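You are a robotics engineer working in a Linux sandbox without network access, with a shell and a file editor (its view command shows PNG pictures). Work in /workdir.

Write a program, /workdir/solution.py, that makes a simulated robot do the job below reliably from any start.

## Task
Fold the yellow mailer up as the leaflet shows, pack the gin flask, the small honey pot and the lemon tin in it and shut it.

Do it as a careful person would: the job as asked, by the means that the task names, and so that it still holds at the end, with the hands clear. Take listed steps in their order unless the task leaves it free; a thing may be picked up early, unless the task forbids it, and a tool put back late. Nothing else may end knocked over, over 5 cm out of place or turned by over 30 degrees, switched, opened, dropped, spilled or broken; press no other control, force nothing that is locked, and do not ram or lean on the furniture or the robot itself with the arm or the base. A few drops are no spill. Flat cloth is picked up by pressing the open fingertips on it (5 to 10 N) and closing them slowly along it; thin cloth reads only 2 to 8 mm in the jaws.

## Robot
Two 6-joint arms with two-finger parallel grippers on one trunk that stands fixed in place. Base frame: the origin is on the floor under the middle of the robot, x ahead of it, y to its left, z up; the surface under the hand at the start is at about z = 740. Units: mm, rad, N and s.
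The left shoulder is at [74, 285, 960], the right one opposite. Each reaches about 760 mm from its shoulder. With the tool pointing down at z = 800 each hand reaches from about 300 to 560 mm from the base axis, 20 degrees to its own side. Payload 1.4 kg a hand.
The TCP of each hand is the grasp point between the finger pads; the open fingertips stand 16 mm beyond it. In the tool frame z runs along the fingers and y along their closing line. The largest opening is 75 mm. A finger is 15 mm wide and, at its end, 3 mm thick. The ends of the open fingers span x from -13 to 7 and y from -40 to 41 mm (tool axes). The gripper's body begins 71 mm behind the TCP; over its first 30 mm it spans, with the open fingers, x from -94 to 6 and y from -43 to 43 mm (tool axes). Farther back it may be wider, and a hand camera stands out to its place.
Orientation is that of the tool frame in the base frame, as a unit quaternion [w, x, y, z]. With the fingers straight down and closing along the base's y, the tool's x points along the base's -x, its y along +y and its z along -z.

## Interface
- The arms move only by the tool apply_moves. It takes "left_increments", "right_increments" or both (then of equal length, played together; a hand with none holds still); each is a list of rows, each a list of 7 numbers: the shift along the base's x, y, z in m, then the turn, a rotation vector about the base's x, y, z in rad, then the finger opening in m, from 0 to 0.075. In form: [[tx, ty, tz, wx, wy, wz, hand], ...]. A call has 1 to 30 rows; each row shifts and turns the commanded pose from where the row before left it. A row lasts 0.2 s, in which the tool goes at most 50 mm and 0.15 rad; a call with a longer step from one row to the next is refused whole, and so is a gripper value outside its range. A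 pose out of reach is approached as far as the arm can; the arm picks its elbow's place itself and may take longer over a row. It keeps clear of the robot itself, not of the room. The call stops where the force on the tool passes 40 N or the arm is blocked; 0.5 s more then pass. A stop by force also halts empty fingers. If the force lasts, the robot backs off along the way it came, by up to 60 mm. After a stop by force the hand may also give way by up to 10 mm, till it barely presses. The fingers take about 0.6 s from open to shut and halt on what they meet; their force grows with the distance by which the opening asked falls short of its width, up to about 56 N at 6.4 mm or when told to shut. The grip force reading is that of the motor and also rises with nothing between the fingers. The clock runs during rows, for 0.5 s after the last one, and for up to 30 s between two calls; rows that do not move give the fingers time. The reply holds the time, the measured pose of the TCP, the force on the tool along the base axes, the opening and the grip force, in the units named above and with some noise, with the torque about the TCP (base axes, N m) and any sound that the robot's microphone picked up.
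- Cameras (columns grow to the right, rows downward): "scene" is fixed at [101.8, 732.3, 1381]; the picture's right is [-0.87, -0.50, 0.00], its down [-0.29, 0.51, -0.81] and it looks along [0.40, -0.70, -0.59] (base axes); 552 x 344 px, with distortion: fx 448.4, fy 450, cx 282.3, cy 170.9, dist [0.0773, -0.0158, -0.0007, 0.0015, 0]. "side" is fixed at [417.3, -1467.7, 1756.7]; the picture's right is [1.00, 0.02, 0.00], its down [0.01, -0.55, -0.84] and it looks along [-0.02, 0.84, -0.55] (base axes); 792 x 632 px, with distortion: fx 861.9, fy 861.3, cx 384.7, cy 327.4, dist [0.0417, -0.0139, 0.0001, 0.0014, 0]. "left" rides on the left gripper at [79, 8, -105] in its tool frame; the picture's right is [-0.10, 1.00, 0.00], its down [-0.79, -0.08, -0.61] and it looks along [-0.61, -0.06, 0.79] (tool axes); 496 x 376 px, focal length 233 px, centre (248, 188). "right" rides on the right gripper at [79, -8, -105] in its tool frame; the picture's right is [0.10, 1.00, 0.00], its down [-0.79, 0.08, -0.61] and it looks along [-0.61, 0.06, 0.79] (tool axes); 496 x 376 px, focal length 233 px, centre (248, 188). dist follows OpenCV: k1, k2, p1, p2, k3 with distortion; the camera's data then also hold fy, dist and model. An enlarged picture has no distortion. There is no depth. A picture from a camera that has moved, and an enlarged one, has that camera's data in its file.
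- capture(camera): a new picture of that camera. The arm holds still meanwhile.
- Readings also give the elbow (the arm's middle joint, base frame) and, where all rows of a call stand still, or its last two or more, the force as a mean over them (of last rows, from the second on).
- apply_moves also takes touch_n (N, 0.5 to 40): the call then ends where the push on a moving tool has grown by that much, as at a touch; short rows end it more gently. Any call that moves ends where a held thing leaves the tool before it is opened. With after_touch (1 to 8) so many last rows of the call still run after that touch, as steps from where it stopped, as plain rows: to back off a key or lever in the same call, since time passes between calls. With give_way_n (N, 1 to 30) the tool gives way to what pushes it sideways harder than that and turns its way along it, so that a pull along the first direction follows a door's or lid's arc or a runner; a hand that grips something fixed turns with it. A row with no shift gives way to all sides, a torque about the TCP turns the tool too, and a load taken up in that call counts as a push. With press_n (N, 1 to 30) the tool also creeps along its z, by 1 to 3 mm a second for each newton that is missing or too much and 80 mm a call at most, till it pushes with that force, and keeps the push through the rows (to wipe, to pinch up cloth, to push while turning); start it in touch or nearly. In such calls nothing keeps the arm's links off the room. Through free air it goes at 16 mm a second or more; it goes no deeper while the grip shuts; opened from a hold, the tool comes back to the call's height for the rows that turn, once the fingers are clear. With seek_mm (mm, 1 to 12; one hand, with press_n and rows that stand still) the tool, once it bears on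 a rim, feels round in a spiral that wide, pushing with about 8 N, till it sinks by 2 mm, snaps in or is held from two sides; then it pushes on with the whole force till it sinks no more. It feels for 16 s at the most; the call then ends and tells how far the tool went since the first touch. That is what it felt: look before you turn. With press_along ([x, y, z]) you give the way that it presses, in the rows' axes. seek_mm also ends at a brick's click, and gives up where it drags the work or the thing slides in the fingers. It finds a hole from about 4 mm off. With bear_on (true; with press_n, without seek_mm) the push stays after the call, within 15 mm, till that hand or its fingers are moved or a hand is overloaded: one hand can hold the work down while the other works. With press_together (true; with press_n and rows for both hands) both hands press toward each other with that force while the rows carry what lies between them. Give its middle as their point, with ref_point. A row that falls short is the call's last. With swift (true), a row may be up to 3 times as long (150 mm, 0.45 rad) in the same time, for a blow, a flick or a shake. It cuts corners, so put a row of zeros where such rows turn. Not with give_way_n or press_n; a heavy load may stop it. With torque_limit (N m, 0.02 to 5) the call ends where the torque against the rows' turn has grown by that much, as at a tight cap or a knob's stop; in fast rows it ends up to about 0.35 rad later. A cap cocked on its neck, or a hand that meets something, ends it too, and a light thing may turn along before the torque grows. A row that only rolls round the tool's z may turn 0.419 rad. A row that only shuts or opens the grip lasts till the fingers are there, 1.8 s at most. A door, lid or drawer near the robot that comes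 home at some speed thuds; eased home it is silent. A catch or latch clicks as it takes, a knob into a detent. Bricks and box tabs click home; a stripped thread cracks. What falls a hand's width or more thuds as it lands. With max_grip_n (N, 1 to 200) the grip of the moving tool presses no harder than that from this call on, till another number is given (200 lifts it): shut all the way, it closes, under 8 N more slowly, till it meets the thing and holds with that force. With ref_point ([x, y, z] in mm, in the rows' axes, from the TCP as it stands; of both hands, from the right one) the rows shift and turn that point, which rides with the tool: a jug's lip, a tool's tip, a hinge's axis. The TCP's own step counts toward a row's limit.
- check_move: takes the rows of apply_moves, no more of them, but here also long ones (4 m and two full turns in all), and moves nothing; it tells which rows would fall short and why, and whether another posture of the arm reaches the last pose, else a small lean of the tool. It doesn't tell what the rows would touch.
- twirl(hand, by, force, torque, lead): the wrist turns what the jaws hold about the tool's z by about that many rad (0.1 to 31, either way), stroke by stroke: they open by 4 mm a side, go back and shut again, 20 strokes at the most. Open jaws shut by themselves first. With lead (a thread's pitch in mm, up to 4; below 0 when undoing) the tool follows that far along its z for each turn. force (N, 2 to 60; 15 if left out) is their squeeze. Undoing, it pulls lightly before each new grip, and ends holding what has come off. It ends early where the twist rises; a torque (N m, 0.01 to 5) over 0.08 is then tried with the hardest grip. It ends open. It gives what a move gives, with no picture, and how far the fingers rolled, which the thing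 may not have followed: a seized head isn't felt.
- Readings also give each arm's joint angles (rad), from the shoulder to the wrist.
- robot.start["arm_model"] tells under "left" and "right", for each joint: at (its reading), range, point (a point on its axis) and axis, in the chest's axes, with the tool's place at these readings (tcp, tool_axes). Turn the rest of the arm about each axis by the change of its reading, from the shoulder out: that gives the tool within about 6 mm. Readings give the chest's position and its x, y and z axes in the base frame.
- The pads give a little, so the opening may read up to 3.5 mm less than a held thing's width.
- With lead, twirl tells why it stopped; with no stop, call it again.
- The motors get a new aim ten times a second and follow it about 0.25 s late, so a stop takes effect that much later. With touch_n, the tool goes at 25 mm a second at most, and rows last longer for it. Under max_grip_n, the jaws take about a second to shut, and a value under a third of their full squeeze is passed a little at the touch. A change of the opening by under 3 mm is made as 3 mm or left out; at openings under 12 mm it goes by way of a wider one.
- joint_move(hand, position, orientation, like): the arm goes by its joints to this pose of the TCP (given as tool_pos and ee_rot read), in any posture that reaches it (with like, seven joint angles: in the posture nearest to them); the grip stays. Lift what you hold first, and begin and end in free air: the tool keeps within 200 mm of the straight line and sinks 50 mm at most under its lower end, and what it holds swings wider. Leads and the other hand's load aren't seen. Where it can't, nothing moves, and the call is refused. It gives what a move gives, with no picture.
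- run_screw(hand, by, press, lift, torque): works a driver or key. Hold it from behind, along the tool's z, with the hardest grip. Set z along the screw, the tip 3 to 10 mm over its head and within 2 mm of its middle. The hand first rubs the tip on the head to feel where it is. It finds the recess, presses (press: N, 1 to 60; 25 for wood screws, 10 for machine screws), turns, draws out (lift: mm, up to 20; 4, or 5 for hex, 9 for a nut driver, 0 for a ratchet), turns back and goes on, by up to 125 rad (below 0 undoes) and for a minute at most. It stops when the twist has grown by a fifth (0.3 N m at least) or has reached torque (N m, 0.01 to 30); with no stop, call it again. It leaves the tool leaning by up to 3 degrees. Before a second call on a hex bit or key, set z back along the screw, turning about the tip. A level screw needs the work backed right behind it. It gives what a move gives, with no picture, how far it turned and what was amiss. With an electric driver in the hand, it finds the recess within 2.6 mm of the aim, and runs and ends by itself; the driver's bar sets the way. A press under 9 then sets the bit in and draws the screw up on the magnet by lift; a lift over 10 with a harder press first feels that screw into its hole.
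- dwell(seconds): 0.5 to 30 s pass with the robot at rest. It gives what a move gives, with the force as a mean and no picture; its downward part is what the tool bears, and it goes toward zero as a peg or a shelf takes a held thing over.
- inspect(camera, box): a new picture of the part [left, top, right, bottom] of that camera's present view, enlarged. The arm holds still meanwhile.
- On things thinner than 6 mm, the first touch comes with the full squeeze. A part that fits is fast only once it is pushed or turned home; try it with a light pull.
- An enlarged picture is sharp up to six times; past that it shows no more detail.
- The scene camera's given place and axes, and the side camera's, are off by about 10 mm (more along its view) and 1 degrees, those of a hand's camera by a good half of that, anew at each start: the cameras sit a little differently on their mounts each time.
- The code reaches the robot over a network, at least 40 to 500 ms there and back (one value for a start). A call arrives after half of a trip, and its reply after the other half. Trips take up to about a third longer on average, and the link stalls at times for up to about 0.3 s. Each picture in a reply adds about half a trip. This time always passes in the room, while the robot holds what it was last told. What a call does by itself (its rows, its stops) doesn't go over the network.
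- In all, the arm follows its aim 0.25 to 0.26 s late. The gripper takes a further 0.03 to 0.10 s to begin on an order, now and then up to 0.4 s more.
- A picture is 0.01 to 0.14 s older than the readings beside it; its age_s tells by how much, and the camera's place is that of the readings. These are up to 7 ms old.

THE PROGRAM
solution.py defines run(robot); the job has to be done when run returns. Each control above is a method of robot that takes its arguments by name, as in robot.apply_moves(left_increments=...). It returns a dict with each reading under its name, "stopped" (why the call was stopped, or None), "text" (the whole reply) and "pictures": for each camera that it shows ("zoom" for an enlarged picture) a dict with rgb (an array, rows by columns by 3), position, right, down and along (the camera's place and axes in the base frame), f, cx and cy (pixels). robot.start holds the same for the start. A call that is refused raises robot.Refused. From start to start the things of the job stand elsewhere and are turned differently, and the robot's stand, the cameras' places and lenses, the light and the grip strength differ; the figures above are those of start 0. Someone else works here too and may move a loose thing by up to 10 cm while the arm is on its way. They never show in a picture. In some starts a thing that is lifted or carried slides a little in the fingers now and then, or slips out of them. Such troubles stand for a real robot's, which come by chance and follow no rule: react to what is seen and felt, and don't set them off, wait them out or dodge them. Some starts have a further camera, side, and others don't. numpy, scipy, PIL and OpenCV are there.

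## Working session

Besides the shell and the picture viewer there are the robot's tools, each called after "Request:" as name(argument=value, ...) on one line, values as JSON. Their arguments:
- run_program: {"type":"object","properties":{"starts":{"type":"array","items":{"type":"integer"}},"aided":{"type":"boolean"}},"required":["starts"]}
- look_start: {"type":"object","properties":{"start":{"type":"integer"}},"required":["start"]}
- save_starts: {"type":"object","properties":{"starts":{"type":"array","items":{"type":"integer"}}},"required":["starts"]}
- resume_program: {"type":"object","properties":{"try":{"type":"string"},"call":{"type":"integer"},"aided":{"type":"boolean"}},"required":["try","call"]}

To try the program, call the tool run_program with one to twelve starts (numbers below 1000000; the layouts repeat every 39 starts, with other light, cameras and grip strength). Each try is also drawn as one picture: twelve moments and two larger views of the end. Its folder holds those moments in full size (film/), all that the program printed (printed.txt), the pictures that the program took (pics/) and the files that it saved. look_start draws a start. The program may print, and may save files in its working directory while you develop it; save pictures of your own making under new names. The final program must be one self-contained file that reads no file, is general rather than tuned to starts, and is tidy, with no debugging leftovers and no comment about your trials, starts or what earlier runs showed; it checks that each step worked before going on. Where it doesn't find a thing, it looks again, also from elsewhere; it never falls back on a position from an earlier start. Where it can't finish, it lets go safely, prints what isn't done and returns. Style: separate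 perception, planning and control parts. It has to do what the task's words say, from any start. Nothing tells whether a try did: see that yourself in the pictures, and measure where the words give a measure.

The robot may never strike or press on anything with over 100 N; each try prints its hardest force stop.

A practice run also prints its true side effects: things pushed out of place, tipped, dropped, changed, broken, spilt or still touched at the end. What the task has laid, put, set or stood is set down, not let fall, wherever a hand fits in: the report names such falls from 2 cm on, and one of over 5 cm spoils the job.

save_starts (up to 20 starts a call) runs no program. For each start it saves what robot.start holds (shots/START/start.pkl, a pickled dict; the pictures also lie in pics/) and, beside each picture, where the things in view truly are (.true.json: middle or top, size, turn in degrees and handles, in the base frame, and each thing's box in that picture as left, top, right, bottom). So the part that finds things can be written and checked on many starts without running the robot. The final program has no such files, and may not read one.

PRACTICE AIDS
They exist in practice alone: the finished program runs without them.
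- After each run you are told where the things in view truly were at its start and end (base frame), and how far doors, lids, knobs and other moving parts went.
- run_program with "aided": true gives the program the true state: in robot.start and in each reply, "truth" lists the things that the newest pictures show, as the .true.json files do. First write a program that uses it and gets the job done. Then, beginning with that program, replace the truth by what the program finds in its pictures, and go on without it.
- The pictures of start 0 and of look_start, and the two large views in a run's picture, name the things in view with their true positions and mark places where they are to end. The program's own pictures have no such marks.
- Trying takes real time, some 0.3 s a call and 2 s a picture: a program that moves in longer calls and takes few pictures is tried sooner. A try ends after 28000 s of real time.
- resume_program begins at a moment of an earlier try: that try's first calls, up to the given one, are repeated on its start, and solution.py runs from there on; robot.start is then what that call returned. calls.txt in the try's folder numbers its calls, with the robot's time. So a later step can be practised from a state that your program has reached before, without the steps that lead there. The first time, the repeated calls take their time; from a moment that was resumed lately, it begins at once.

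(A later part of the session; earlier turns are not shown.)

```bash
cd /workdir; cat src/40_vision.py
```

```text
# ======================================================================================
# Perception: cameras and their calibration
# ======================================================================================

class Calibration:
    """How an arm truly stands against its readings.

    The values are six joint offsets, the sag of four joints under the arm's weight, the shift
    in y and z and the two tilts of the arm's foot, and the shift and turn of the camera's seat.
    """
    USUAL = vec(*[0] * 6, 0.0009, 0.0013, 0.007, 0.013, 0, 0, 0, -0.015, *[0] * 6)
    SPREAD = vec(*[0.04] * 6, 0.0006, 0.001, 0.002, 0.004, 2.5, 1.5, 0.006, 0.005, 5, 5, 5, *[0.008] * 3)
    PLAY = vec(2.5, 0.9, 0.1, 0.2, 0.8, 0.4) / 1000

    def __init__(self, arm):
        self.arm = arm
        self.value = self.USUAL.copy()
        self.information = np.diag(self.SPREAD ** -2)

    def shapes(self, q):
        """The joint offsets that each value but the seat's amounts to in this posture."""
        place, turn, points, directions = self.arm.chain(q)
        weights = ((12, place - turn @ vec(44, 0, 120), 5), (8, points[..., 4, :], 4),
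                   (8, points[..., 3, :], 3), (10, points[..., 2, :], 2))
        torque = sum(-weight / 1000 * np.cross(directions, where[..., None, :] - points)[..., 2] * (np.arange(6) < borne)
                     for weight, where, borne in weights)
        plain = np.broadcast_to(np.eye(6), (*torque.shape, 6))
        joints = np.concatenate([np.cross(directions, self.arm.foot - points) / 200, directions], -1)
        foot = np.diag(vec(1 / 200, 1 / 200, 1 / 200, 1, 1, 1))[:, 1:5]
        foot = np.linalg.solve(joints @ np.swapaxes(joints, -1, -2) + 1e-5 * plain, joints @ foot)
        return np.concatenate([plain, (plain * torque[..., None])[..., 1:5], foot], -1)

    def offsets(self, q):
        return self.shapes(q) @ self.value[:-6]

    def seat(self):
        """The camera's place and axes in the hand's frame."""
        place, turn = self.arm.camera
        return place + self.value[-6:-3], rotation_of(self.value[-3:]) @ turn


def sample(image, pixels, outside=0):
    pixels = np.atleast_2d(pixels).astype('f4')
    flat = pixels.reshape(-1, pixels.shape[-2], 2)
    values = cv2.remap(image, flat[..., 0], flat[..., 1], cv2.INTER_LINEAR, borderValue=outside)
    return values.reshape(*pixels.shape[:-1], *image.shape[2:])


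def fill(mask, pixels):
    cv2.fillPoly(mask, [np.round(np.clip(pixels, -3e4, 3e4) * 8).astype('i4')], 1, cv2.LINE_8, 3)


class View:
    """A hand camera's picture, with where it was taken and which of its pixels show the robot."""

    def __init__(self, picture, calibration, slack, width, obstacles):
        self.calibration, self.width = calibration, width
        self.focal, self.middle = picture['f'], vec(picture['cx'], picture['cy']) - 0.5
        place, mount = calibration.arm.camera
        turn = axes(picture['along'], np.asarray(picture['right'])) @ mount.T
        self.q = calibration.arm.solve(picture['position'] - turn @ place, turn)[0] - calibration.PLAY * slack
        self.nudge = np.zeros(6)
        self.aim()
        self.rgb = cv2.GaussianBlur(picture['rgb'].astype('f4'), (0, 0), 0.7)
        red, green, blue = self.rgb.transpose(2, 0, 1)
        self.light = (red + green) / 2
        self.tint = np.minimum(red, 1.15 * green) - blue
        self.yellow = self.tint / (np.maximum(red, green) + 12)
        self.obstacles = obstacles
        self.mask()

    def aim(self):
        """Work out the camera's true pose, and how it moves with each calibration value."""
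        calibration = self.calibration
        shapes = calibration.shapes(self.q)
        self.tip, self.hand, points, directions = calibration.arm.chain(self.q + shapes @ calibration.value[:-6])
        place, turn = calibration.seat()
        self.place = self.tip + self.hand @ place + self.nudge[:3]
        self.turn = rotation_of(self.nudge[3:]) @ self.hand @ turn
        joints = np.hstack([np.cross(directions, self.place - points), directions]).T
        self.twists = np.hstack([joints @ shapes, np.kron(np.eye(2), self.hand)])

    def mask(self):
        """Mark the pixels in which the robot's own hand and the obstacles (spheres) hide the scene."""
        blind = np.zeros(self.light.shape, 'u1')
        half = self.width / 2
        fingers = [[(7, s * half, 1), (-8, s * half, 1), (7, s * (half + 3), 1), (7, s * (half + 28), -78),
                    (-64, s * half, -76), (-95, s * half, -88), (-95, s * (half + 28), -88)] for s in (1, -1)]
        body = [(x, s * max(half + 28, 58), z) for s in (1, -1) for x, z in ((8, -75), (-95, -88), (8, -125), (-95, -125))]
        for part in fingers + [body]:
            pixels = self.project(self.tip + np.array(part) @ self.hand.T)
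            fill(blind, cv2.convexHull(pixels.astype('f4'))[:, 0])
        if self.place[0] < TRUNK.half[0] + 10:
            blind |= self.silhouette([TRUNK.corners()[[1, 3, 7, 5]] + (6, 0, 4)])
        centres, radii = (self.obstacles[:, :3] - self.place) @ self.turn, self.obstacles[:, 3] + 7
        coarse = np.dstack(np.meshgrid(*(np.arange(1.5, size, 4) for size in blind.shape[::-1])))
        rays = unit(np.insert(coarse - self.middle, 2, self.focal, 2))
        hidden = (rays @ centres.T > np.sqrt(np.maximum(norm(centres) ** 2 - radii ** 2, 400))).any(2)
        blind |= cv2.resize(hidden.astype('u1'), blind.shape[::-1], interpolation=cv2.INTER_NEAREST)
        self.seen = 1 - cv2.dilate(blind, np.ones((7, 7), 'u1')).astype('f4')
        self.evidence = np.clip((self.yellow - 0.3) * 8, -1, 1) * self.seen

    def cover(self, blocks):
        """The pixels that these blocks cover."""
        faces = ([0, 1, 3, 2], [0, 1, 5, 4], [2, 3, 7, 6], [0, 2, 6, 4], [1, 3, 7, 5])
        return self.silhouette([block.corners()[face] for block in blocks if block.name != 'wall' for face in faces])

    def discount(self, blocks):
        """Yellow that lies on these blocks tells nothing about the mailer."""
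        self.evidence = np.where(self.cover(blocks), np.minimum(self.evidence, 0), self.evidence)

    def depth(self, points):
        return (points - self.place) @ self.turn[:, 2]

    def project(self, points):
        local = (points - self.place) @ self.turn
        return self.middle + self.focal * local[..., :2] / np.maximum(local[..., 2:], 1)

    def lift(self, pixels, height):
        """The points at this height that these pixels show."""
        flat = (np.asarray(pixels, float) - self.middle) / self.focal
        rays = flat @ self.turn[:, :2].T + self.turn[:, 2]
        return self.place + rays * (height - self.place[2]) / np.minimum(rays[..., 2:], -0.05)

    def silhouette(self, polygons, zoom=1):
        """The pixels that these polygons cover."""
        mask = np.zeros(np.multiply(self.light.shape, zoom), 'u1')
        for polygon in polygons:
            depth = self.depth(polygon) - 12
            if depth.min() < 0:
                kept = []
                for a, b, da, db in zip(polygon, np.roll(polygon, -1, 0), depth, np.roll(depth, -1)):
                    kept += [a] * int(da >= 0) + ([a + (b - a) * da / (da - db)] if da * db < 0 else [])
                polygon = np.array(kept)
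            if len(polygon) > 2:
                fill(mask, zoom * self.project(polygon))
        return mask

    def edge_frames(self, points, tangents, outward):
        """Pixels of edge points, their outward normals, and pixels moved along these per mm in space."""
        pixels = self.project(points)
        normals = unit((self.project(points + 0.1 * tangents) - pixels)[:, ::-1] * [1, -1])
        normals *= np.sign(((self.project(points + outward) - pixels) * normals).sum(1))[:, None]
        inward = ((pixels - self.middle) * normals).sum(1, keepdims=True)
        gradients = np.hstack([self.focal * normals, -inward]) @ self.turn.T
        return pixels, normals, gradients / np.maximum(self.depth(points), 1)[:, None]

    def steps(self, pixels, normals, reach, finger=False):
        """How far along each normal the yellow card (or a dark finger) ends; nan where it doesn't."""
        offsets = np.arange(-np.ceil(reach.max()) - 3, np.ceil(reach.max()) + 3.1, 0.5)
        line = pixels[:, None] + offsets[:, None] * normals[:, None]
        if finger:
            light = sample(self.light, line)
            inside, outside = light[:, :-12], light[:, 12:]
            strength = (light[:, 8:-4] - light[:, 4:-8]) / 60 * ((outside > 1.35 * inside + 10) & (inside < 110))
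        else:
            tint, yellow, seen = (sample(image, line) for image in (self.tint, self.yellow, self.seen))
            valid = (yellow[:, :-12] > 0.33) & (yellow[:, 12:] < 0.27) & (seen[:, :-12] + seen[:, 12:] > 1.9)
            strength = (tint[:, 4:-8] - tint[:, 8:-4]) / np.maximum(tint[:, :-12], 12) * valid
        offsets = offsets[6:-6]
        ratio = offsets / reach[:, None]
        best = np.argmax(np.minimum(strength, 1.2) * np.exp(-0.4 * ratio ** 2) * (np.abs(ratio) <= 1), 1)
        best = np.clip(best, 1, len(offsets) - 2)
        before, peak, after = (strength[np.arange(len(best)), best + k] for k in (-1, 0, 1))
        fine = np.clip(0.5 * (before - after) / np.minimum(before - 2 * peak + after, -1e-6), -1, 1)
        return np.where((peak > 0.22) & (np.abs(offsets[best]) <= reach), offsets[best] + 0.5 * fine, np.nan)


# ======================================================================================
# Perception: fitting the mailer to pictures
# ======================================================================================

def panel_samples():
    """Points along the outlines of all panels: panel number, place, tangent, outward direction."""
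    rows = []
    for number, (_, _, _, outline) in enumerate(PANELS.values()):
        sense = np.sign(cv2.contourArea(outline[:, :2].astype('f4'), True))
        for a, b in zip(outline, np.roll(outline, -1, 0)):
            length, tangent = norm(b - a), unit(b - a)
            if length > 6:
                for s in np.linspace(2.5, length - 2.5, max(1, int(length / 5))):
                    rows.append([number, *(a + s * tangent), *tangent, *(sense * np.cross(tangent, Z))])
    rows = np.array(rows)
    return rows[:, 0].astype(int), rows[:, 1:4], rows[:, 4:7], rows[:, 7:]


def finger_samples(width):
    """Points along the outlines of the fingers as their camera sees them, in the hand's frame."""
    depths, steps = np.arange(2, 45, 1.5), np.arange(1, 49, 2.)
    back = np.interp(depths, [1, 8, 15, 22, 30, 38, 46], [2.4, 3.6, 4.9, 6, 8.3, 11.8, 15.2])
    slope = np.interp(steps, [0, 8, 20, 35, 50], [-6.5, -14.3, -23, -32.6, -42.4])
    lines = []
    for s in (1, -1):
        lines += [(np.column_stack([6 + 0 * depths, s * (width / 2 + back), -depths]), s * Y),
                  (np.column_stack([slope, s * (width / 2 + 0 * steps), -steps]), -s * Y),
                  (np.array([(6, s * (width / 2 + y), 0) for y in (0.9, 1, 1.2, 1.3)]), Z)]
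    return (np.vstack([line for line, _ in lines]), np.vstack([unit(np.gradient(line, axis=0)) for line, _ in lines]),
            np.vstack([np.tile(out, (len(line), 1)) for line, out in lines]))


OUTLINE = panel_samples()
POSE = ('x', 'y', 'yaw')


class Fit:
    """Fits the mailer's pose and creases, and if asked the calibrations, to outlines in pictures.

    doubt gives for 'x', 'y' (its own axes), 'yaw' and any crease how far it may be off; the rest stays as it is.
    """
    WOBBLE = vec(0.5, 0.5, 0.5, 0.0016, 0.0016, 0.0016)
    SHRINK = (1, 0.8, 0.6, 0.45, 0.3, 0.2, 0.12, 0.06, 0.03, 0, 0)

    def __init__(self, mailer, doubt, views, learn=False, wobble=1., first=0):
        self.mailer, self.views, self.names = copy.deepcopy(mailer), views, list(doubt)
        self.kinds = [False] * (mailer is not None) + [True] * learn
        self.learners = list({view.calibration: 0 for view in views}) if learn else []
        priors = [np.diag(vec(*doubt.values()) ** -2)] + [c.information for c in self.learners]
        priors += [np.diag((wobble * self.WOBBLE) ** -2)] * len(views)
        ends = np.cumsum([len(prior) for prior in priors])
        self.slices = [slice(end - len(prior), end) for end, prior in zip(ends, priors)]
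        self.prior = np.zeros((ends[-1], ends[-1]))
        for part, prior in zip(self.slices, priors):
            self.prior[part, part] = prior
        self.change = np.zeros(ends[-1])
        for part, view in zip(self.slices[-len(views):], views):
            self.change[part] = view.nudge
        self.covariance = self.vague = np.linalg.inv(self.prior)
        self.found = self.expected = 0
        for shrink in self.SHRINK[first:]:
            self.improve(shrink)
        self.doubt = dict(zip(self.names, np.sqrt(np.diag(self.covariance))))
        self.quality = self.found / max(self.expected, 20)

    def teach(self):
        """Hand a share of the certainty that was gained on to the calibrations, so that they stay able to learn."""
        for calibration, part in zip(self.learners, self.slices[1:]):
            gained = np.linalg.inv(self.covariance[part, part]) - calibration.information
            calibration.information = calibration.information + 0.15 * gained

    def card_edges(self, view, frames):
        """The mailer's outer outline in a view, and how it moves with each unknown."""
        number, flat, tangents, outward = OUTLINE
        turns, origins = (np.array([frame[k] for frame in frames.values()])[number] for k in (0, 1))
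        points, tangents, outward = (np.einsum('nij,nj->ni', turns, v) for v in (flat, tangents, outward))
        points += origins
        points += CARD / 2 * turns[..., 2] * np.sign(((view.place - points) * turns[..., 2]).sum(1))[:, None]
        pixels, normals, gradients = view.edge_frames(points, tangents, outward)
        covered = view.silhouette(self.mailer.outlines(), 3)
        margin = vec(0.6, 2.5, 2.5) + CARD * view.focal / np.maximum(view.depth(points), 30)[:, None] * vec(0.65, 0.7, 1.5)
        clear = sample(covered, 3 * (pixels[:, None] + margin[..., None] * normals[:, None])).max(1) == 0
        keep = clear & (view.depth(points) > 30) & (sample(view.seen, pixels) > 0.9)
        points, gradients, number = points[keep], gradients[keep], number[keep]
        jacobian = np.zeros((len(points), len(self.change)))
        for column, name in enumerate(self.names):
            if name in ('x', 'y'):
                jacobian[:, column] = gradients @ self.mailer.turn[:, POSE.index(name)]
                continue
            if name == 'yaw':
                pivot, axis, moved = self.mailer.centre, Z, 1
            else:
                (turn, origin), (_, point, axis, _) = frames[name], PANELS[name]
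                pivot, axis = origin + turn @ point, turn @ axis
                moved = np.array([name in lineage(panel) for panel in PANELS])[number]
            jacobian[:, column] = np.radians(np.cross(points - pivot, gradients) @ axis) * moved
        camera = -np.hstack([gradients, np.cross(points - view.place, gradients)])
        jacobian[:, self.slices[self.views.index(view) - len(self.views)]] = camera
        if self.learners:
            jacobian[:, self.slices[1 + self.learners.index(view.calibration)]] = camera @ view.twists
        return pixels[keep], normals[keep], jacobian, 0.35 + 0.45 * norm(gradients)

    def finger_edges(self, view):
        """The outline of the view's own fingers, which moves only with the camera's seat."""
        points, tangents, outward = (v @ view.hand.T for v in finger_samples(view.width))
        points = view.place + (points + view.tip + view.nudge[:3] - view.place) @ rotation_of(view.nudge[3:]).T
        pixels, normals, gradients = view.edge_frames(points, tangents, outward)
        jacobian = np.zeros((len(points), len(self.change)))
        end = self.slices[1 + self.learners.index(view.calibration)].stop
        jacobian[:, end - 6:end] = -np.hstack([gradients, np.cross(points - view.place, gradients)]) @ view.twists[:, -6:]
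        return pixels, normals, jacobian, np.full(len(points), 0.9)

    def improve(self, shrink):
        frames, rows = self.mailer and self.mailer.frames(), []
        self.found = self.expected = 0
        for view in self.views:
            for finger in self.kinds:
                pixels, normals, jacobian, noise = self.finger_edges(view) if finger else self.card_edges(view, frames)
                if not len(pixels):
                    continue
                spread = np.sqrt(((jacobian @ self.vague) * jacobian).sum(1))
                reach = np.minimum(2.2 * spread, 45) * shrink + 2 + 2 * noise
                offsets = view.steps(pixels, normals, reach, finger)
                good = np.isfinite(offsets)
                rows.append((jacobian[good], offsets[good], np.maximum(noise, reach / 4)[good]))
                if not finger:
                    self.found += (np.abs(offsets[good]) < 1 + 2 * noise[good]).sum()
                    self.expected += len(pixels)
        if not rows:
            return
        jacobian, offsets, noise = (np.concatenate(part) for part in zip(*rows))
        step = np.zeros(len(self.change))
        for softness in (4, 2, 1.5, 1.5):
            weights = 1 / (1 + ((offsets - jacobian @ step) / (softness * noise)) ** 2) / (3 * noise ** 2)
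            self.covariance = np.linalg.inv(jacobian.T @ (jacobian * weights[:, None]) + self.prior)
            step = self.covariance @ (jacobian.T @ (weights * offsets) - self.prior @ self.change)
        self.apply(step)

    def apply(self, step):
        self.change += step
        if self.names:
            amounts = dict(zip(self.names, step))
            self.mailer = self.mailer.at(*self.mailer.pose + self.mailer.turn @ [amounts.pop(name) for name in POSE])
            self.mailer = self.mailer.bent({name: self.mailer.angles[name] + amount for name, amount in amounts.items()})
        for calibration, part in zip(self.learners, self.slices[1:]):
            calibration.value = calibration.value + step[part]
        for view, part in zip(self.views, self.slices[-len(self.views):]):
            view.nudge = view.nudge + step[part]
            view.aim()


def scores(points, weights, poses, views, blur):
    """For each pose (x, y, yaw) of some points: how well their weights match the yellow in the views."""
    turns = about(Z, poses[:, 2])[:, :2, :2]
    flat = np.einsum('hij,pj->hpi', turns, points[:, :2]) + poses[:, None, :2]
    placed = np.dstack([flat, np.broadcast_to(points[:, 2], flat.shape[:2])]).astype('f4')
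    return sum(sample(cv2.GaussianBlur(view.evidence, (0, 0), blur), view.project(placed)) @ weights for view in views)


def best_pose(points, weights, views, middle, span):
    """The pose within middle +- span at which the points match the views best, and its score."""
    random = np.random.default_rng(0)
    count = int(np.clip(np.prod(span / (9, 9, 5)), 150, 5000))
    poses = middle + span * random.uniform(-1, 1, (count, 3))
    spacing = 2 * span / count ** (1 / 3)
    for blur, kept in ((7, 30), (5, 20), (3, 10), (2, 6), (1, 3), (1, 1)):
        score = scores(points, weights, poses, views, blur)
        order = np.argsort(-score)[:kept]
        best, spacing = poses[order], spacing * 0.55
        poses = np.vstack([best, (best + spacing * random.normal(size=(max(count // 5, 90) // kept, kept, 3))).reshape(-1, 3)])
    return best[0], score[order[0]]


def search_mailer(mailer, views, span):
    """Where, within so many mm and degrees of its last pose, the mailer covers the most yellow."""
    points = mailer.at(0, 0, 0).grid()
    pose, score = best_pose(points, np.full(len(points), 1 / len(points)), views, mailer.pose, vec(*span))
    return mailer.at(*pose), score


def register(view, mailer):
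    """Shift one view's camera until it sees the flat blank where it is; tells how well that went."""
    view.nudge = np.zeros(6)
    view.aim()
    seen, _ = search_mailer(mailer, [view], (55, 55, 10))
    turn = about(Z, mailer.yaw - seen.yaw)
    view.nudge = np.r_[mailer.centre + turn @ (view.place - seen.centre) - view.place, vector_of(turn)]
    view.aim()
    fit = Fit(mailer, {}, [view], wobble=24)
    return fit.quality if fit.found > 50 else 0


def calibrate(mailer, views):
    """Calibrate both arms on the flat blank; gives the blank's pose, or None if too few views fit it."""
    Fit(None, {}, views[:4], learn=True)
    for view in views:
        view.aim()
        view.mask()
    good = [view for view in views if register(view, mailer) > 0.55]
    for strict in (False, True):
        if min(sum(view.calibration.arm is arm for view in good) for arm in ARMS.values()) < 4:
            return None
        fit = Fit(mailer, dict(x=30, y=30, yaw=5), good, learn=True, first=7)
        mailer = fit.mailer
        if not strict:
            good = [view for view in good if norm(view.nudge / Fit.WOBBLE) < 8]
    fit.teach()
    for view in views:
        view.nudge *= view in good
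        view.aim()
    return mailer
```

```bash
cd /workdir; cat src/76_walls.py src/80_lid.py
```

```text
# ======================================================================================
# Skills: standing the walls and locking the sides
# ======================================================================================

FRONT_STROKES = ([(-20, 46), (-14, 94)], [(-8, 46), (-4, 94)], [(-14, 28), (-6, 61), (-4, 94)], [(-24, 28), (-16, 61), (-12, 94)])
BACK_STROKES = ([(45, 43), (52, 90)], [(44, 26), (48, 60), (52, 90)])
FRONT_GRIPS = (55, 25), (55, 42), (28, 42)
SPLAY = 9


def swing_wall(stance, wall, to, weight, splay=0.):
    """Turn a wall about its crease by the ear that the hand holds; splay turns the ear outward meanwhile."""
    start, rise = stance.now, stance.angle(WALLS[wall])
    hinge = vec(90, 54 * wall, 0), vec(0, cos(rise), wall * sin(rise))
    shares = np.linspace(0, 1, int(abs(to - rise) / 6) + 2)[1:]
    stance.move(*[start.swung(*hinge, splay * min(2 * share, 1)).swung(hinge[0], wall * X, share * (to - rise), force=-weight * Z)
                  for share in shares], step=10)
    stance.expect({WALLS[wall]: to, WALLS[wall] + ' ear': 90 - splay})


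def relay(stance, wall, strokes, **last_grip):
    """Raise a wall by its ears in strokes (the hand's pitch and the wall's angle at the end), the hands taking turns.

    The given stance makes the last grip; its stroke is left to the caller.
    """
    strokes = [(pitch, to) for pitch, to in strokes[:-1] if to > stance.angle(WALLS[wall]) + 8] + strokes[-1:]
    turns, before = (stance, Stance(stance.rig, -stance.side)), None
    for left, (pitch, to) in zip(range(len(strokes) - 1, -1, -1), strokes):
        pinch_ear(turns[left % 2], wall, pitch - wall * (to - stance.angle(WALLS[wall])), **({} if left else last_grip))
        if before:
            before.release(28, 48)
        if left:
            before = turns[left % 2]
            swing_wall(before, wall, to, 4)
            before.look({WALLS[wall]: 5}, shift=(3, 8))


def crease_front_wall(rig, side, strokes):
    """Fold the front wall right up and let it spring back half way."""
    stance = Stance(rig, side)
    relay(stance, -1, strokes)
    swing_wall(stance, -1, 94, 5)
    swing_wall(stance, -1, 58, 0)
    stance.release(28, 55)
    stance.expect({'front': SPRUNG})


def stand_walls(worker, holder, strokes, grip):
    """Stand both walls up. The holder ends holding a back ear, and the front wall's ear wedged beside it.

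    Pressed down too hard, the back wall leans in, and the side wall's top would land on it.
    """
    relay(holder, 1, strokes, along=17.5, up=19)
    start, rise = holder.now, holder.angle('back')
    for weight in (11, 7, 9):
        worker.approach(lambda: on_front_wall(worker.angle('front'), *grip, 30).back(32), {'front': 5})
        worker.move(on_front_wall(worker.angle('front'), *grip), step=12)
        worker.pinch(0.8, 5.5, 'the front wall')
        worker.move(*[on_front_wall(angle, *grip) for angle in np.linspace(worker.angle('front'), 89, 7)[1:]], step=8)
        worker.expect({'front': 90})
        swing_wall(holder, 1, 90.5, 4, SPLAY)
        holder.move(Goal(force=-weight * Z))
        holder.expect({'back': 89})
        worker.release(40, 40)
        worker.look({'front': 12})
        if worker.rig.confirm(worker.angle('front') > 80 and worker.angle('back') < 90.9):
            return
        worker.move(worker.now.back(30))
        holder.move(replace(start, width=0, force=NO_FORCE), step=6)
        holder.expect({'back': rise, 'back ear': 90, 'front': 48})
    raise Setback('the walls did not stand upright')


def crease_side(worker):
    """Stand the outer wall up and bend its top over, from under the inner wall; let it spring back."""
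    def step(outer, top, inner, radius, roll):
        place, direction = on_inner_wall(outer, top, inner, radius)
        return outer_tip_at(place, roll, 44), direction

    worker.approach(lambda: outer_tip_at((232, 0, 34), 42, 44), shift=1.5, exact=False)
    worker.move(outer_tip_at((226, 0, 5), 42, 44), free=True)
    worker.rig.settle(worker.side)
    worker.move(outer_tip_at((208, 0, 5), 42, 44), step(0, 14, 0, 42, 42)[0], step=6)
    rising = [(0, 14, 0, 42, 42), (10, 36, 3, 39, 42), (45, 42, 6, 36, 35), (90, 48, 8, 36, 25), (92, 92, 10, 36, 15)]
    worker.follow([step(*key) for key in between(rising, (1, 2, 2, 2))], 0.3)
    falling = between([(92, 90, 10, 36, 15), (42, 35, 0, 36, 35)], [6])
    worker.move(*[step(*key)[0] for key in falling], Goal(force=NO_FORCE), step=15)
    worker.move(worker.now.back(45))
    worker.expect({'outer': 46, 'top': 45, 'inner': 3})


def roll_side(worker):
    """With a finger on either side, roll the inner wall over the ears and squeeze it home."""
    def inside(*shape):
        return on_inner_wall(*shape, 2.5)[0]

    def lead(*shape, **rest):
        return astride_wall(inside(*shape, 34) + (48, 0, -34), inside(*shape, 34), **rest)

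    def shape():
        return vec(*map(worker.angle, ('outer', 'top', 'inner')))

    worker.approach(lambda: lead(*shape() - (10, 8, 4)).moved(30 * Z), dict(outer=7, top=9, inner=7), 1, exact=False)
    worker.move(lead(*shape() - (10, 8, 4)), free=True)
    worker.rig.settle(worker.side)
    worker.move(*[lead(*key, force=(-1, 0, -1)) for key in between([shape(), (88, 80, max(6, shape()[2]))], [3])], step=6)
    rolling = [(32, 3, 85, 6, 26), (32, 5, 97, 8, 24), (28, 3, 97, 25, 32), (26, 2, 97, 40, 40), (22, 2, 95, 58, 43)]
    for height, weight, *key in rolling:
        if key[1] >= min(shape()[2], 58):
            worker.move(astride_wall((95, 0, height), inside(90, *key), force=(-1, 0, -weight)), step=6)
    worker.expect({'outer': 52, 'top': 46, 'inner': 58})
    worker.rig.heard = ''
    worker.rig.require(norm(worker.lag()) < 20, 'the inner wall did not roll over')
    worker.rig.require(any(squeeze_side(worker, grip) for grip in (10, 15, 19, 12)), 'the tabs did not click')
    worker.expect(LOCKED)
    mailer = worker.rig.world.mailer
    worker.rig.expect(replace(mailer, locked=(*mailer.locked, worker.end)))
    worker.move(Goal((90, -10, 45), facing(0, 30), 26), Goal((90, -10, 78)))


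def squeeze_side(worker, grip):
    """Squeeze the two walls together and bear down on them; tells whether the tabs clicked."""
    def clicked():
        return worker.rig.confirm('click' in worker.rig.heard)

    worker.move(outer_tip_at((97, 0, 18), -5, 26, force=NO_FORCE), hold=2, max_grip_n=200)
    worker.move(outer_tip_at((97, 0, 18), -5, 14), hold=1)
    worker.move(Goal(width=0), hold=3)
    worker.move(Goal(width=0), hold=3, max_grip_n=grip)
    for weight in np.linspace(8, 11 + grip, 4):
        if not clicked():
            worker.move(Goal(force=-weight * Z), hold=1)
    worker.move(Goal(force=NO_FORCE), max_grip_n=200)
    worker.move(Goal(width=26), hold=3)
    return clicked()


def pinch_side(holder, pitch=46):
    holder.approach(lambda: Goal((90, -12, 36), facing(0, pitch), 30).back(45))
    holder.move(Goal((90, -12, 36)), step=12)
    holder.pinch(6, 12, 'a side wall')


def lock_first_side(rig, side, strokes, grip):
    worker, holder = Stance(rig, side), Stance(rig, -side)
    stand_walls(worker, holder, strokes, grip)
    if worker.angle('outer') < 25:
        crease_side(worker)
    roll_side(worker)
    holder.move(holder.now.swung(vec(90, 54, 0), Z, -SPLAY - 3, force=NO_FORCE), step=5)
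    holder.expect({'back ear': 90})
    holder.release(18, 48)


def lock_second_side(rig, side):
    worker, holder = Stance(rig, side), Stance(rig, -side)
    pinch_side(holder)
    holder.move(Goal(force=-5 * Z))
    if worker.angle('outer') < 25:
        worker.approach(lambda: Goal((115, -20, 60), leaning(25, 35), 0), shift=1.5, exact=False)
        pokes = [(x, y, 28) for y in (-20, 18) for x in (110, 80, 110)]
        worker.move(*map(Goal, pokes), Goal((125, 0, 60)), step=12)
        crease_side(worker)
    roll_side(worker)
    holder.release(30, 50)


def slide_by_front(rig, side, end, pitch, poses):
    stance, grip = Stance(rig, side, end), Goal((52, -54, 46), facing(90, pitch), 26)
    rest(rig, -side)
    stance.approach(lambda: grip.back(45))
    stance.move(grip, step=12)
    stance.pinch(0.8, 5.5, 'the front wall')
    drag(stance, poses)
    stance.release(20, 45)


def slide_by_side(rig, side, end, pitch, poses):
    stance = Stance(rig, side, end)
    rest(rig, -side)
    pinch_side(stance, pitch)
    drag(stance, poses)
    stance.release(30, 45)



# ======================================================================================
# Skills: creasing the wings and the tuck flap, and shutting the lid
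# ======================================================================================

def pinch_wing(stance):
    def aim():
        return on_wing(stance.angle('wing'), stance.angle('lid'), max(12, stance.angle('wing')), width=40)

    stance.approach(lambda: aim().back(50), {'wing': 5})
    stance.move(aim(), step=12)
    stance.pinch(0.8, 5.5, 'a wing')
    stance.expect({'wing': max(12, stance.angle('wing'))})


def twist_wings(rig):
    """Crease both wings at once, so that the twists cancel and the tray stays put."""
    stances = Stance(rig, RIGHT), Stance(rig, LEFT)
    for stance in stances:
        pinch_wing(stance)
    together(rig, {stance: [on_wing(fold, stance.angle('lid')) for fold, in between([[stance.angle('wing')], [88], [55]], (6, 3))]
                   for stance in stances}, step=8)
    for stance in stances:
        stance.release(26, 45)
        stance.expect({'wing': 43})


def fold_wing(rig, side):
    """Squeeze a creased wing against the lid, so far that it springs back to stand just past square."""
    worker, holder = Stance(rig, side), Stance(rig, -side)
    pinch_side(holder)
    holder.move(Goal(force=-5 * Z))

    def aim():
        return round_wing(worker.angle('wing') - 13, worker.angle('lid'), 12)

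    worker.approach(lambda: aim().moved(38 * X), {'wing': 5}, 2, exact=False)
    worker.move(aim(), free=True)
    rig.settle(side)
    start, lid = worker.angle('wing'), worker.angle('lid')
    worker.move(*[round_wing(fold, lid, np.interp(fold, (125, 165), (14, CARD / 2)),
                             force=-np.interp(fold, (45, 90, 135, 165), (0, 2.5, 2.5, 1)) * X)
                  for fold in np.linspace(start, 165, 9)], step=8)
    worker.pinch(2.8, 14, 'the folded wing')
    worker.move(*[round_wing(fold, lid, 6, force=NO_FORCE) for fold in (160, 140, 120, 100)],
                round_wing(80, lid, 8).moved(40 * X), step=10)
    worker.expect({'wing': 92})
    holder.release(30, 45)


def twist_tuck(rig, side):
    """Crease the tuck flap, while the other hand steadies the lid by a wing."""
    worker, holder = Stance(rig, side), Stance(rig, -side)
    pinch_wing(holder)

    def aim():
        return on_tuck(worker.angle('tuck'), worker.angle('lid'), max(22, worker.angle('tuck')), width=50)

    worker.approach(lambda: aim().moved((0, -8, 35)), shift=2)
    worker.move(aim(), step=12)
    worker.pinch(0.8, 5.5, 'the tuck flap')
    keys = (45, -3), (70, -8), (96, -14), (78, -7), (60, 0)
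    together(rig, {worker: [on_tuck(*key) for key in keys], holder: [on_wing(holder.angle('wing'), lid) for _, lid in keys]}, step=8)
    worker.release(50, 45)
    worker.expect({'tuck': 44, 'lid': 0})
    holder.release(26, 45)


def pinch_wing_square(stance):
    """Set a wing square: farther out it lands on the side wall, farther in the tuck flap lands on it."""
    def aim():
        return on_wing(92.5, stance.angle('lid'), at=(104, 160), slant=76 - stance.angle('lid'), width=36)

    stance.approach(lambda: aim().back(55), shift=1.2)
    stance.move(aim(), step=12)
    stance.pinch(0.8, 5.5, 'a wing')


def plant_behind(holder):
    """Plant the shut fingers on the counter behind the back wall, so that the tray cannot slide away."""
    def aim(x, y, z, **rest):
        return Goal((x, y, z), leaning(2, 48), 0, at=6 * X, **rest)

    holder.approach(lambda: aim(45, 72, 45))
    holder.move(aim(20, 66, 12), aim(20, 58, 8), aim(20, 58, -1), Goal(force=-8 * Z), step=8)


def grip_tuck(worker, slant, tilt, midway):
    """Fold the tuck flap past square and hold it so against the lid; midway is done when it stands nearly square.

    Creased any further, it would not spring against the front wall, and it is that which keeps the lid shut.
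    Tells how hard the flap pushes back.
    """
    def aim():
        return round_tuck(min(90, worker.angle('tuck')) - 18, worker.angle('lid'), 16, slant, 0)

    def steps(*folds):
        return [(round_tuck(fold, lid, np.interp(fold, (90, 120), (12, 5)), slant, np.interp(fold, (70, 120), (0, tilt))), way)
                for fold in np.linspace(*folds)]

    worker.approach(lambda: aim().back(35), {'tuck': 5, 'lid': 4}, 2, exact=False)
    worker.move(aim(), free=True)
    worker.rig.settle(worker.side)
    start, lid = min(worker.angle('tuck'), 80), worker.angle('lid')
    way = unit(about(X, lid) @ vec(0, 0.3, -1))
    force = worker.follow(steps(start, 86, int((86 - start) / 13) + 2), most=8)
    worker.expect({'tuck': 80})
    midway()
    force = 0.75 * worker.follow(steps(96, 114, 3), force, most=9)
    for _ in range(4):
        force = worker.follow([(hold_tuck(lid, slant, tilt), way)], force, most=10)
        if worker.lag() @ way < 5:
            break
    worker.expect({'tuck': 120})
    return force


def lower_lid(worker, slant, tilt, spring):
    """Swing the lid down in stages, until the held tuck flap is behind the front wall."""
    start, push = worker.angle('lid'), 1.5
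    stages = [start] + [lid for lid in (12, 22, 34, 46, 56, 66) if lid > start + 5] + [75]
    for begin, end in zip(stages, stages[1:]):
        goals = [hold_tuck(lid, slant, np.interp(lid, (start, start + 20), (tilt, 26)),
                           force=about(X, lid) @ vec(0, -push, -np.interp(lid - start, (20, 55), (0.85 * spring, 0))))
                 for lid in np.linspace(begin, end, 4)[1:]]
        worker.move(*goals, step=6, hold=1)
        worker.expect({'lid': end})
        if worker.lag()[2] < -16:
            worker.move(*[hold_tuck(lid, slant, 26, force=NO_FORCE) for lid in np.linspace(end, start, 8)[1:]], step=8)
            raise Setback('a wing caught on a side wall')
        push = np.clip(push + 0.5 * worker.shortfall(goals[-1], about(X, end) @ -Y), 0, 5)


def tuck_in(worker, slant):
    """Keep the lid down with the rear finger while the front one lets the tuck flap go, and press the lid home."""
    for keys in (((76, 42, 35, 3), (77, 52, 44, 3.5), (78, 62, 56, 3.5)), ((82, 70, 60, 4), (86, 78, 60, 4)), ((90, 84, 60, 6), (92, 86, 60, 10))):
        worker.move(*[behind_lid(lid, 184, CARD / 2, slant, tilt, width, force=-weight * Z) for lid, tilt, width, weight in keys], step=5, hold=2)
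    worker.move(behind_lid(90, 184, CARD / 2, slant, 86, 60, force=NO_FORCE), behind_lid(90, 184, 50, slant, 86, 60), step=10)
    worker.expect({'lid': 90, 'tuck': 90})


def shut_lid(rig, side, slant, tilt):
    """Set the wings square, take the lid with the tuck flap folded in, and lower it home."""
    worker, holder = Stance(rig, side), Stance(rig, -side)
    pinch_wing_square(worker)
    worker.release(20, 55)
    pinch_wing_square(holder)
    spring = grip_tuck(worker, slant, tilt, partial(holder.release, 20, 55))
    rest(rig, -side)
    lower_lid(worker, slant, tilt, spring)
    tuck_in(worker, slant)


def shut_lid_again(rig, side, slant, tilt):
    """Take a lid that sprang back half way, and lower it home."""
    worker, holder = Stance(rig, side), Stance(rig, -side)
    plant_behind(holder)
    lower_lid(worker, slant, tilt, 0.5 * grip_tuck(worker, slant, tilt, lambda: None))
    tuck_in(worker, slant)
    holder.move(Goal(force=NO_FORCE), holder.now.back(50).moved(12 * Y))


def press_lid(rig, side):
    """Press home a lid that stands ajar with its tuck flap inside."""
    presser = Stance(rig, side)
    presser.approach(lambda: on_lid(min(90, presser.angle('lid')), 35), {'lid': 5}, 2)
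    presser.move(*[on_lid(lid, weight=weight) for lid, weight in ((78, 3), (85, 5), (90, 7), (92, 12))], step=5, hold=3)
    presser.move(on_lid(90), on_lid(90, 50), step=10)
    presser.expect({'lid': 90, 'tuck': 90})
```

```bash
cd /workdir; cat src/90_job.py; cat dev/wrap.py
```

```text
# ======================================================================================
# The job
# ======================================================================================

MOST_STEPS, MOST_SETBACKS, MOST_REPEATS = 70, 10, 14


@dataclass
class Work:
    """A step of the job: the ways to do it, the mailer's best pose for it, and how near to that is near enough."""
    name: str
    ways: list
    pose: tuple
    slack: float = 30.
    makeshifts: object = ()
    things: tuple = ()


def first_ear_ways():
    """Every way to crease an ear, for a blank that lies askew."""
    braces = list(itertools.product((5, 75), (90, 45, 0, 135, -45, 180, -90, -135), (35, 15)))
    for (y, *brace), pitch, flip, wall, side, end in itertools.product(braces, (0, 15, 30), (1, -1), (-1, 1), NAMES, ENDS):
        yield partial(crease_ear, side=side, end=end, flip=flip, wall=wall, pitch=pitch, brace=(*brace, y * wall))


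def folding_work(mailer):
    """The next step toward an open tray with both sides locked, or None."""
    angles, locked, square = mailer.angles, mailer.locked, (410, 0, -90)
    if locked:
        return Work('lock the second side', [partial(lock_second_side, side=-locked[0])], square) if len(locked) == 1 else None
    ears = [partial(crease_ear, side=end, end=end, flip=1, wall=wall, pitch=pitch)
            for pitch in (0, 15) for end in ENDS for wall in (-1, 1)
            if angles[f'{WALLS[wall]} ear{ENDS[end]}'] < 72 and abs(angles[WALLS[wall]]) < 12]
    flaps = [partial(crease_flap, side=end, pitch=pitch) for pitch in (0, 15) for end in ENDS
             if sum(angles[name + ENDS[end]] for name in ('outer', 'top', 'inner')) < 10]
    if len(ears) == 8:
        return Work('crease the first ear', ears, square, makeshifts=first_ear_ways())
    if ears or flaps:
        return Work('crease the ears and flaps', ears + flaps, square, 60)
    if angles['front'] < 33:
        return Work('crease the front wall', [partial(crease_front_wall, side=side, strokes=strokes)
                                              for strokes in FRONT_STROKES for side in (LEFT, RIGHT)], square)
    begun = [end for end, mark in ENDS.items() if angles['outer' + mark] > 25]
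    return Work('lock the first side', [partial(lock_first_side, side=side, strokes=strokes, grip=grip)
                                        for grip in FRONT_GRIPS for strokes in BACK_STROKES for side in begun or NAMES], square)


def packing_work(rig):
    """The next step toward having all things in the tray, or None."""
    world = rig.world
    if 'flask' in world.packed and world.packed['flask'][1] < 15:
        return Work('make room before the flask', [partial(make_room, side=side, pitch=pitch)
                                                   for pitch in (10, 20, 0) for side in NAMES], (395, 0, -45), 300)
    for name in world.unpacked():
        rig.require(name in world.things, f'the {name} was not found')
        side, flask = RIGHT if world.things[name].y < 0 else LEFT, name == 'flask'
        grips = handy_grips(rig, side, name, PACKING_PITCHES[name], world.mailer.pose)
        fetch = not grips and plan_parking(rig, name, Rehearsal(rig).swept())
        if fetch:
            return Work(f'fetch the {name}', [fetch], world.mailer.pose, things=SIZES)
        grips = grips or handy_grips(rig, side, name, PACKING_PITCHES[name])
        ways = [partial(pack_flask, side=side, grip=grip) if flask else partial(pack_round, side=side, name=name, grip=grip)
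                for grip in grips]
        return Work(f'pack the {name}', ways, (395, 0, -90 - side * (45 if flask else 30)), 150, things=[name])
    return None


def shutting_work(mailer):
    """The next step toward a shut lid, or None."""
    angles, square = mailer.angles, (402, 0, -90)
    wings = {end: angles['wing' + mark] for end, mark in ENDS.items()}
    if angles['lid'] > 62:
        return Work('press the lid home', [partial(press_lid, side=side) for side in NAMES], square, 300) if angles['lid'] < 87 else None
    grips = [dict(side=side, slant=slant, tilt=tilt) for tilt in (14, 7) for slant in (35, 42) for side in NAMES]
    if angles['lid'] > 25:
        return Work('shut the lid again', [partial(shut_lid_again, **grip) for grip in grips], square, 120)
    if min(wings.values()) < 25:
        return Work('crease the wings', [partial(twist_wings)], square)
    if angles['tuck'] < 22:
        return Work('crease the tuck flap', [partial(twist_tuck, side=side) for side in NAMES], square)
    if min(wings.values()) < 72:
        return Work('fold a wing in', [partial(fold_wing, side=end) for end in ENDS if wings[end] < 72], square)
    return Work('shut the lid', [partial(shut_lid, **grip) for grip in grips], square)


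def next_work(rig):
    return folding_work(rig.world.mailer) or packing_work(rig) or shutting_work(rig.world.mailer)


def handles(mailer):
    """The ways to take hold of the mailer and slide it, the plainest first."""
    sides = [(side, end) for end in ENDS for side in (end, -end)]
    sides.sort(key=lambda pair: -pair[0] * pair[1] * sin(-mailer.yaw))
    if mailer.locked:
        slide = slide_by_front if mailer.angles['lid'] > 14 else slide_by_side
        return [partial(slide, side=side, end=end, pitch=pitch) for pitch in (46, 35, 20) for side, end in sides if end in mailer.locked]
    ears = [(side, end, wall) for wall in sorted(WALLS, key=lambda wall: mailer.angles[WALLS[wall]] > 12)
            for side, end in sides if mailer.angles[f'{WALLS[wall]} ear{ENDS[end]}'] > 72]
    return [partial(slide_by_ear, side=side, end=end, flip=flip, wall=wall * flip, pitch=pitch)
            for flip in (1, -1) for pitch in (10, 30, -10) for side, end, wall in ears]


def signature(way):
    return way.func, *(value for value in way.keywords.values() if isinstance(value, (int, str)))


def first_feasible(rig, ways, **setting):
    """The first way that passes its rehearsal; ways that were tried again and again come last."""
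    ways = sorted(filter(None, ways), key=lambda way: rig.tries[signature(way)] // 2)
    return next((way for way in ways if Rehearsal(rig, **setting).passes(way)), None)


def plan_slide(rig, target):
    """A slide that takes the mailer to the target, or at least a good part of the way."""
    paths = list(itertools.islice(slides(rig.world, target), 4))
    cuts = [poses[:int(np.ceil(share * len(poses)))] for share in (1, 0.7, 0.45, 0.25) for poses in paths]
    return first_feasible(rig, (partial(handle, poses=poses) for poses in cuts for handle in handles(rig.world.mailer)
                                if pose_gap(rig.world.mailer.pose, poses[-1]) > 6))


def plan_move(rig, work, gain=-np.inf, count=60, caution=2, spacing=1.):
    """A slide to one of the best poses at which the work can be done, if that is better by the gain."""
    world, wanted, dead_ends = rig.world, vec(*work.pose), 0
    for target in itertools.islice(poses_near(world, wanted, spacing), count * bool(handles(world.mailer))):
        if dead_ends > 2 or pose_gap(world.mailer.pose, wanted) < pose_gap(target, wanted) + gain:
            break
        if first_feasible(rig, work.ways, pose=target, things=work.things, caution=caution):
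            slide = plan_slide(rig, target)
            if slide:
                return slide
            dead_ends += 1
    return None


def plan_work(rig, work):
    """The work itself if it can be done where the mailer lies, or else a slide to where it can."""
    here = first_feasible(rig, work.ways, things=work.things)
    if here:
        return plan_move(rig, work, work.slack) or here
    searches = (120, 2, 1), (200, 1, 0.5), (600, 0, 0.5)
    moves = (plan_move(rig, work, -np.inf, *search) for search in searches)
    skill = next(filter(None, moves), None) or first_feasible(rig, work.makeshifts)
    rig.require(skill, f'no way was found to {work.name}', Infeasible)
    return skill


def handy_grips(rig, side, name, pitches, pose=None):
    """The grips with which a hand can take a thing where it is; given the mailer's pose, with room to spare."""
    return [grip for grip in grips_of(name, side, pitches)
            if Rehearsal(rig, pose, SIZES).passes(partial(pick, side=side, name=name, yaw=grip[0], pitch=grip[1]))]


def plan_parking(rig, name, swept):
    """A way to set a thing down clear of the swept spheres, where it is easy to take again."""
    world, thing = rig.world, rig.world.things[name]
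    for side in sorted(NAMES, key=lambda side: side * thing.y):
        grips = handy_grips(rig, side, name, (10, 0, 25, 40, 50))
        for spot in itertools.islice(parking_places(world, thing, swept, vec(410, 0)), 40 * bool(grips)):
            for grip, heading in itertools.product(grips[:3], side * vec(15, 50, -20)):
                flask = name == 'flask'
                target = Thing(name, *spot[:2], heading - grip[0] * flask)
                way = partial(park, side=side, name=name, grip=grip, target=target, yaw=grip[0] if flask else heading)
                handy = grasp_of(target, way.keywords['yaw'], 5).after(rig.hands[side].goal)
                if ARMS[side].solve(handy.place, handy.turn)[1] > 0.15 and Rehearsal(rig, things=SIZES).passes(way):
                    return way
    return None


def plan(rig, work):
    """The next skill to run: first of all, whatever stands in the way of the work is set aside."""
    skill = plan_work(rig, work)
    subjects = work.things if skill in work.ways else ()
    rehearsal = Rehearsal(rig, things=subjects)
    rehearsal.passes(skill)
    swept = rehearsal.swept()
    blocking = [name for name, thing in rig.world.things.items() if name not in subjects and room_for(thing, swept) < 8]
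    return next(filter(None, (plan_parking(rig, name, swept) for name in blocking)), skill)


def let_go(rig):
    """Put back what is held; open both hands where they are, without pushing, and draw them back."""
    for side, hand in rig.hands.items():
        with contextlib.suppress(Setback):
            hand.rebase(hand.goal.width)
            rig.move({side: Goal()})
            if hand.load and hand.holds():
                put_back(rig, side)
            elif hand.load:
                rig.world.slipped[hand.load.thing.name] = rig.world.mailer.local(hand.tip(hand.load.foot))[:2]
    for side, hand in rig.hands.items():
        with contextlib.suppress(Setback):
            hand.load = None
            rig.move({side: Goal(width=min(OPEN, hand.width + 14))}, hold=3, max_grip_n=200)
            if hand.goal.place[2] < TABLE + 240:
                rig.move({side: hand.goal.back(50)}, step=12)


def left_undone(world):
    """In words, what is still to do."""
    mailer = world.mailer
    parts = ['folding the mailer up'] * (not mailer or len(mailer.locked) < 2)
    parts += [f'packing the {name}' for name in world.unpacked()]
    return parts + ['shutting the lid'] * bool(parts or shutting_work(mailer))


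def run(robot):
    rig, setbacks, surveyed, repeats = Rig(robot), 0, False, collections.Counter()
    for _ in range(MOST_STEPS):
        doing, skill = 'look round', None
        try:
            (take_stock if surveyed else survey)(rig)
            surveyed, work = True, next_work(rig)
            if work is None or setbacks >= MOST_SETBACKS:
                break
            doing = work.name
            repeats[doing] += 1
            if repeats[doing] > MOST_REPEATS:
                break
            skill = plan(rig, work)
            rig.tries[signature(skill)] += skill in work.ways
            skill(rig)
            rig.caution = 0
        except Setback as setback:
            print(f'Setback while trying to {doing}: {setback}.')
            setbacks += 1
            rig.caution += isinstance(setback, Infeasible)
            if skill and skill not in work.ways:
                rig.tries[signature(skill)] += 1
            let_go(rig)
            if setbacks > MOST_SETBACKS:
                break
    undone = left_undone(rig.world)
    print('Not done: ' + ', '.join(undone) + '.' if undone else 'The mailer is folded, packed and shut.')


# ---- development wrapper (not part of the final program) ----
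import pickle, time, traceback, os, sys
np.set_printoptions(precision=1, suppress=True, linewidth=220)
exec(open('/workdir/dev/hooks.py').read())
```

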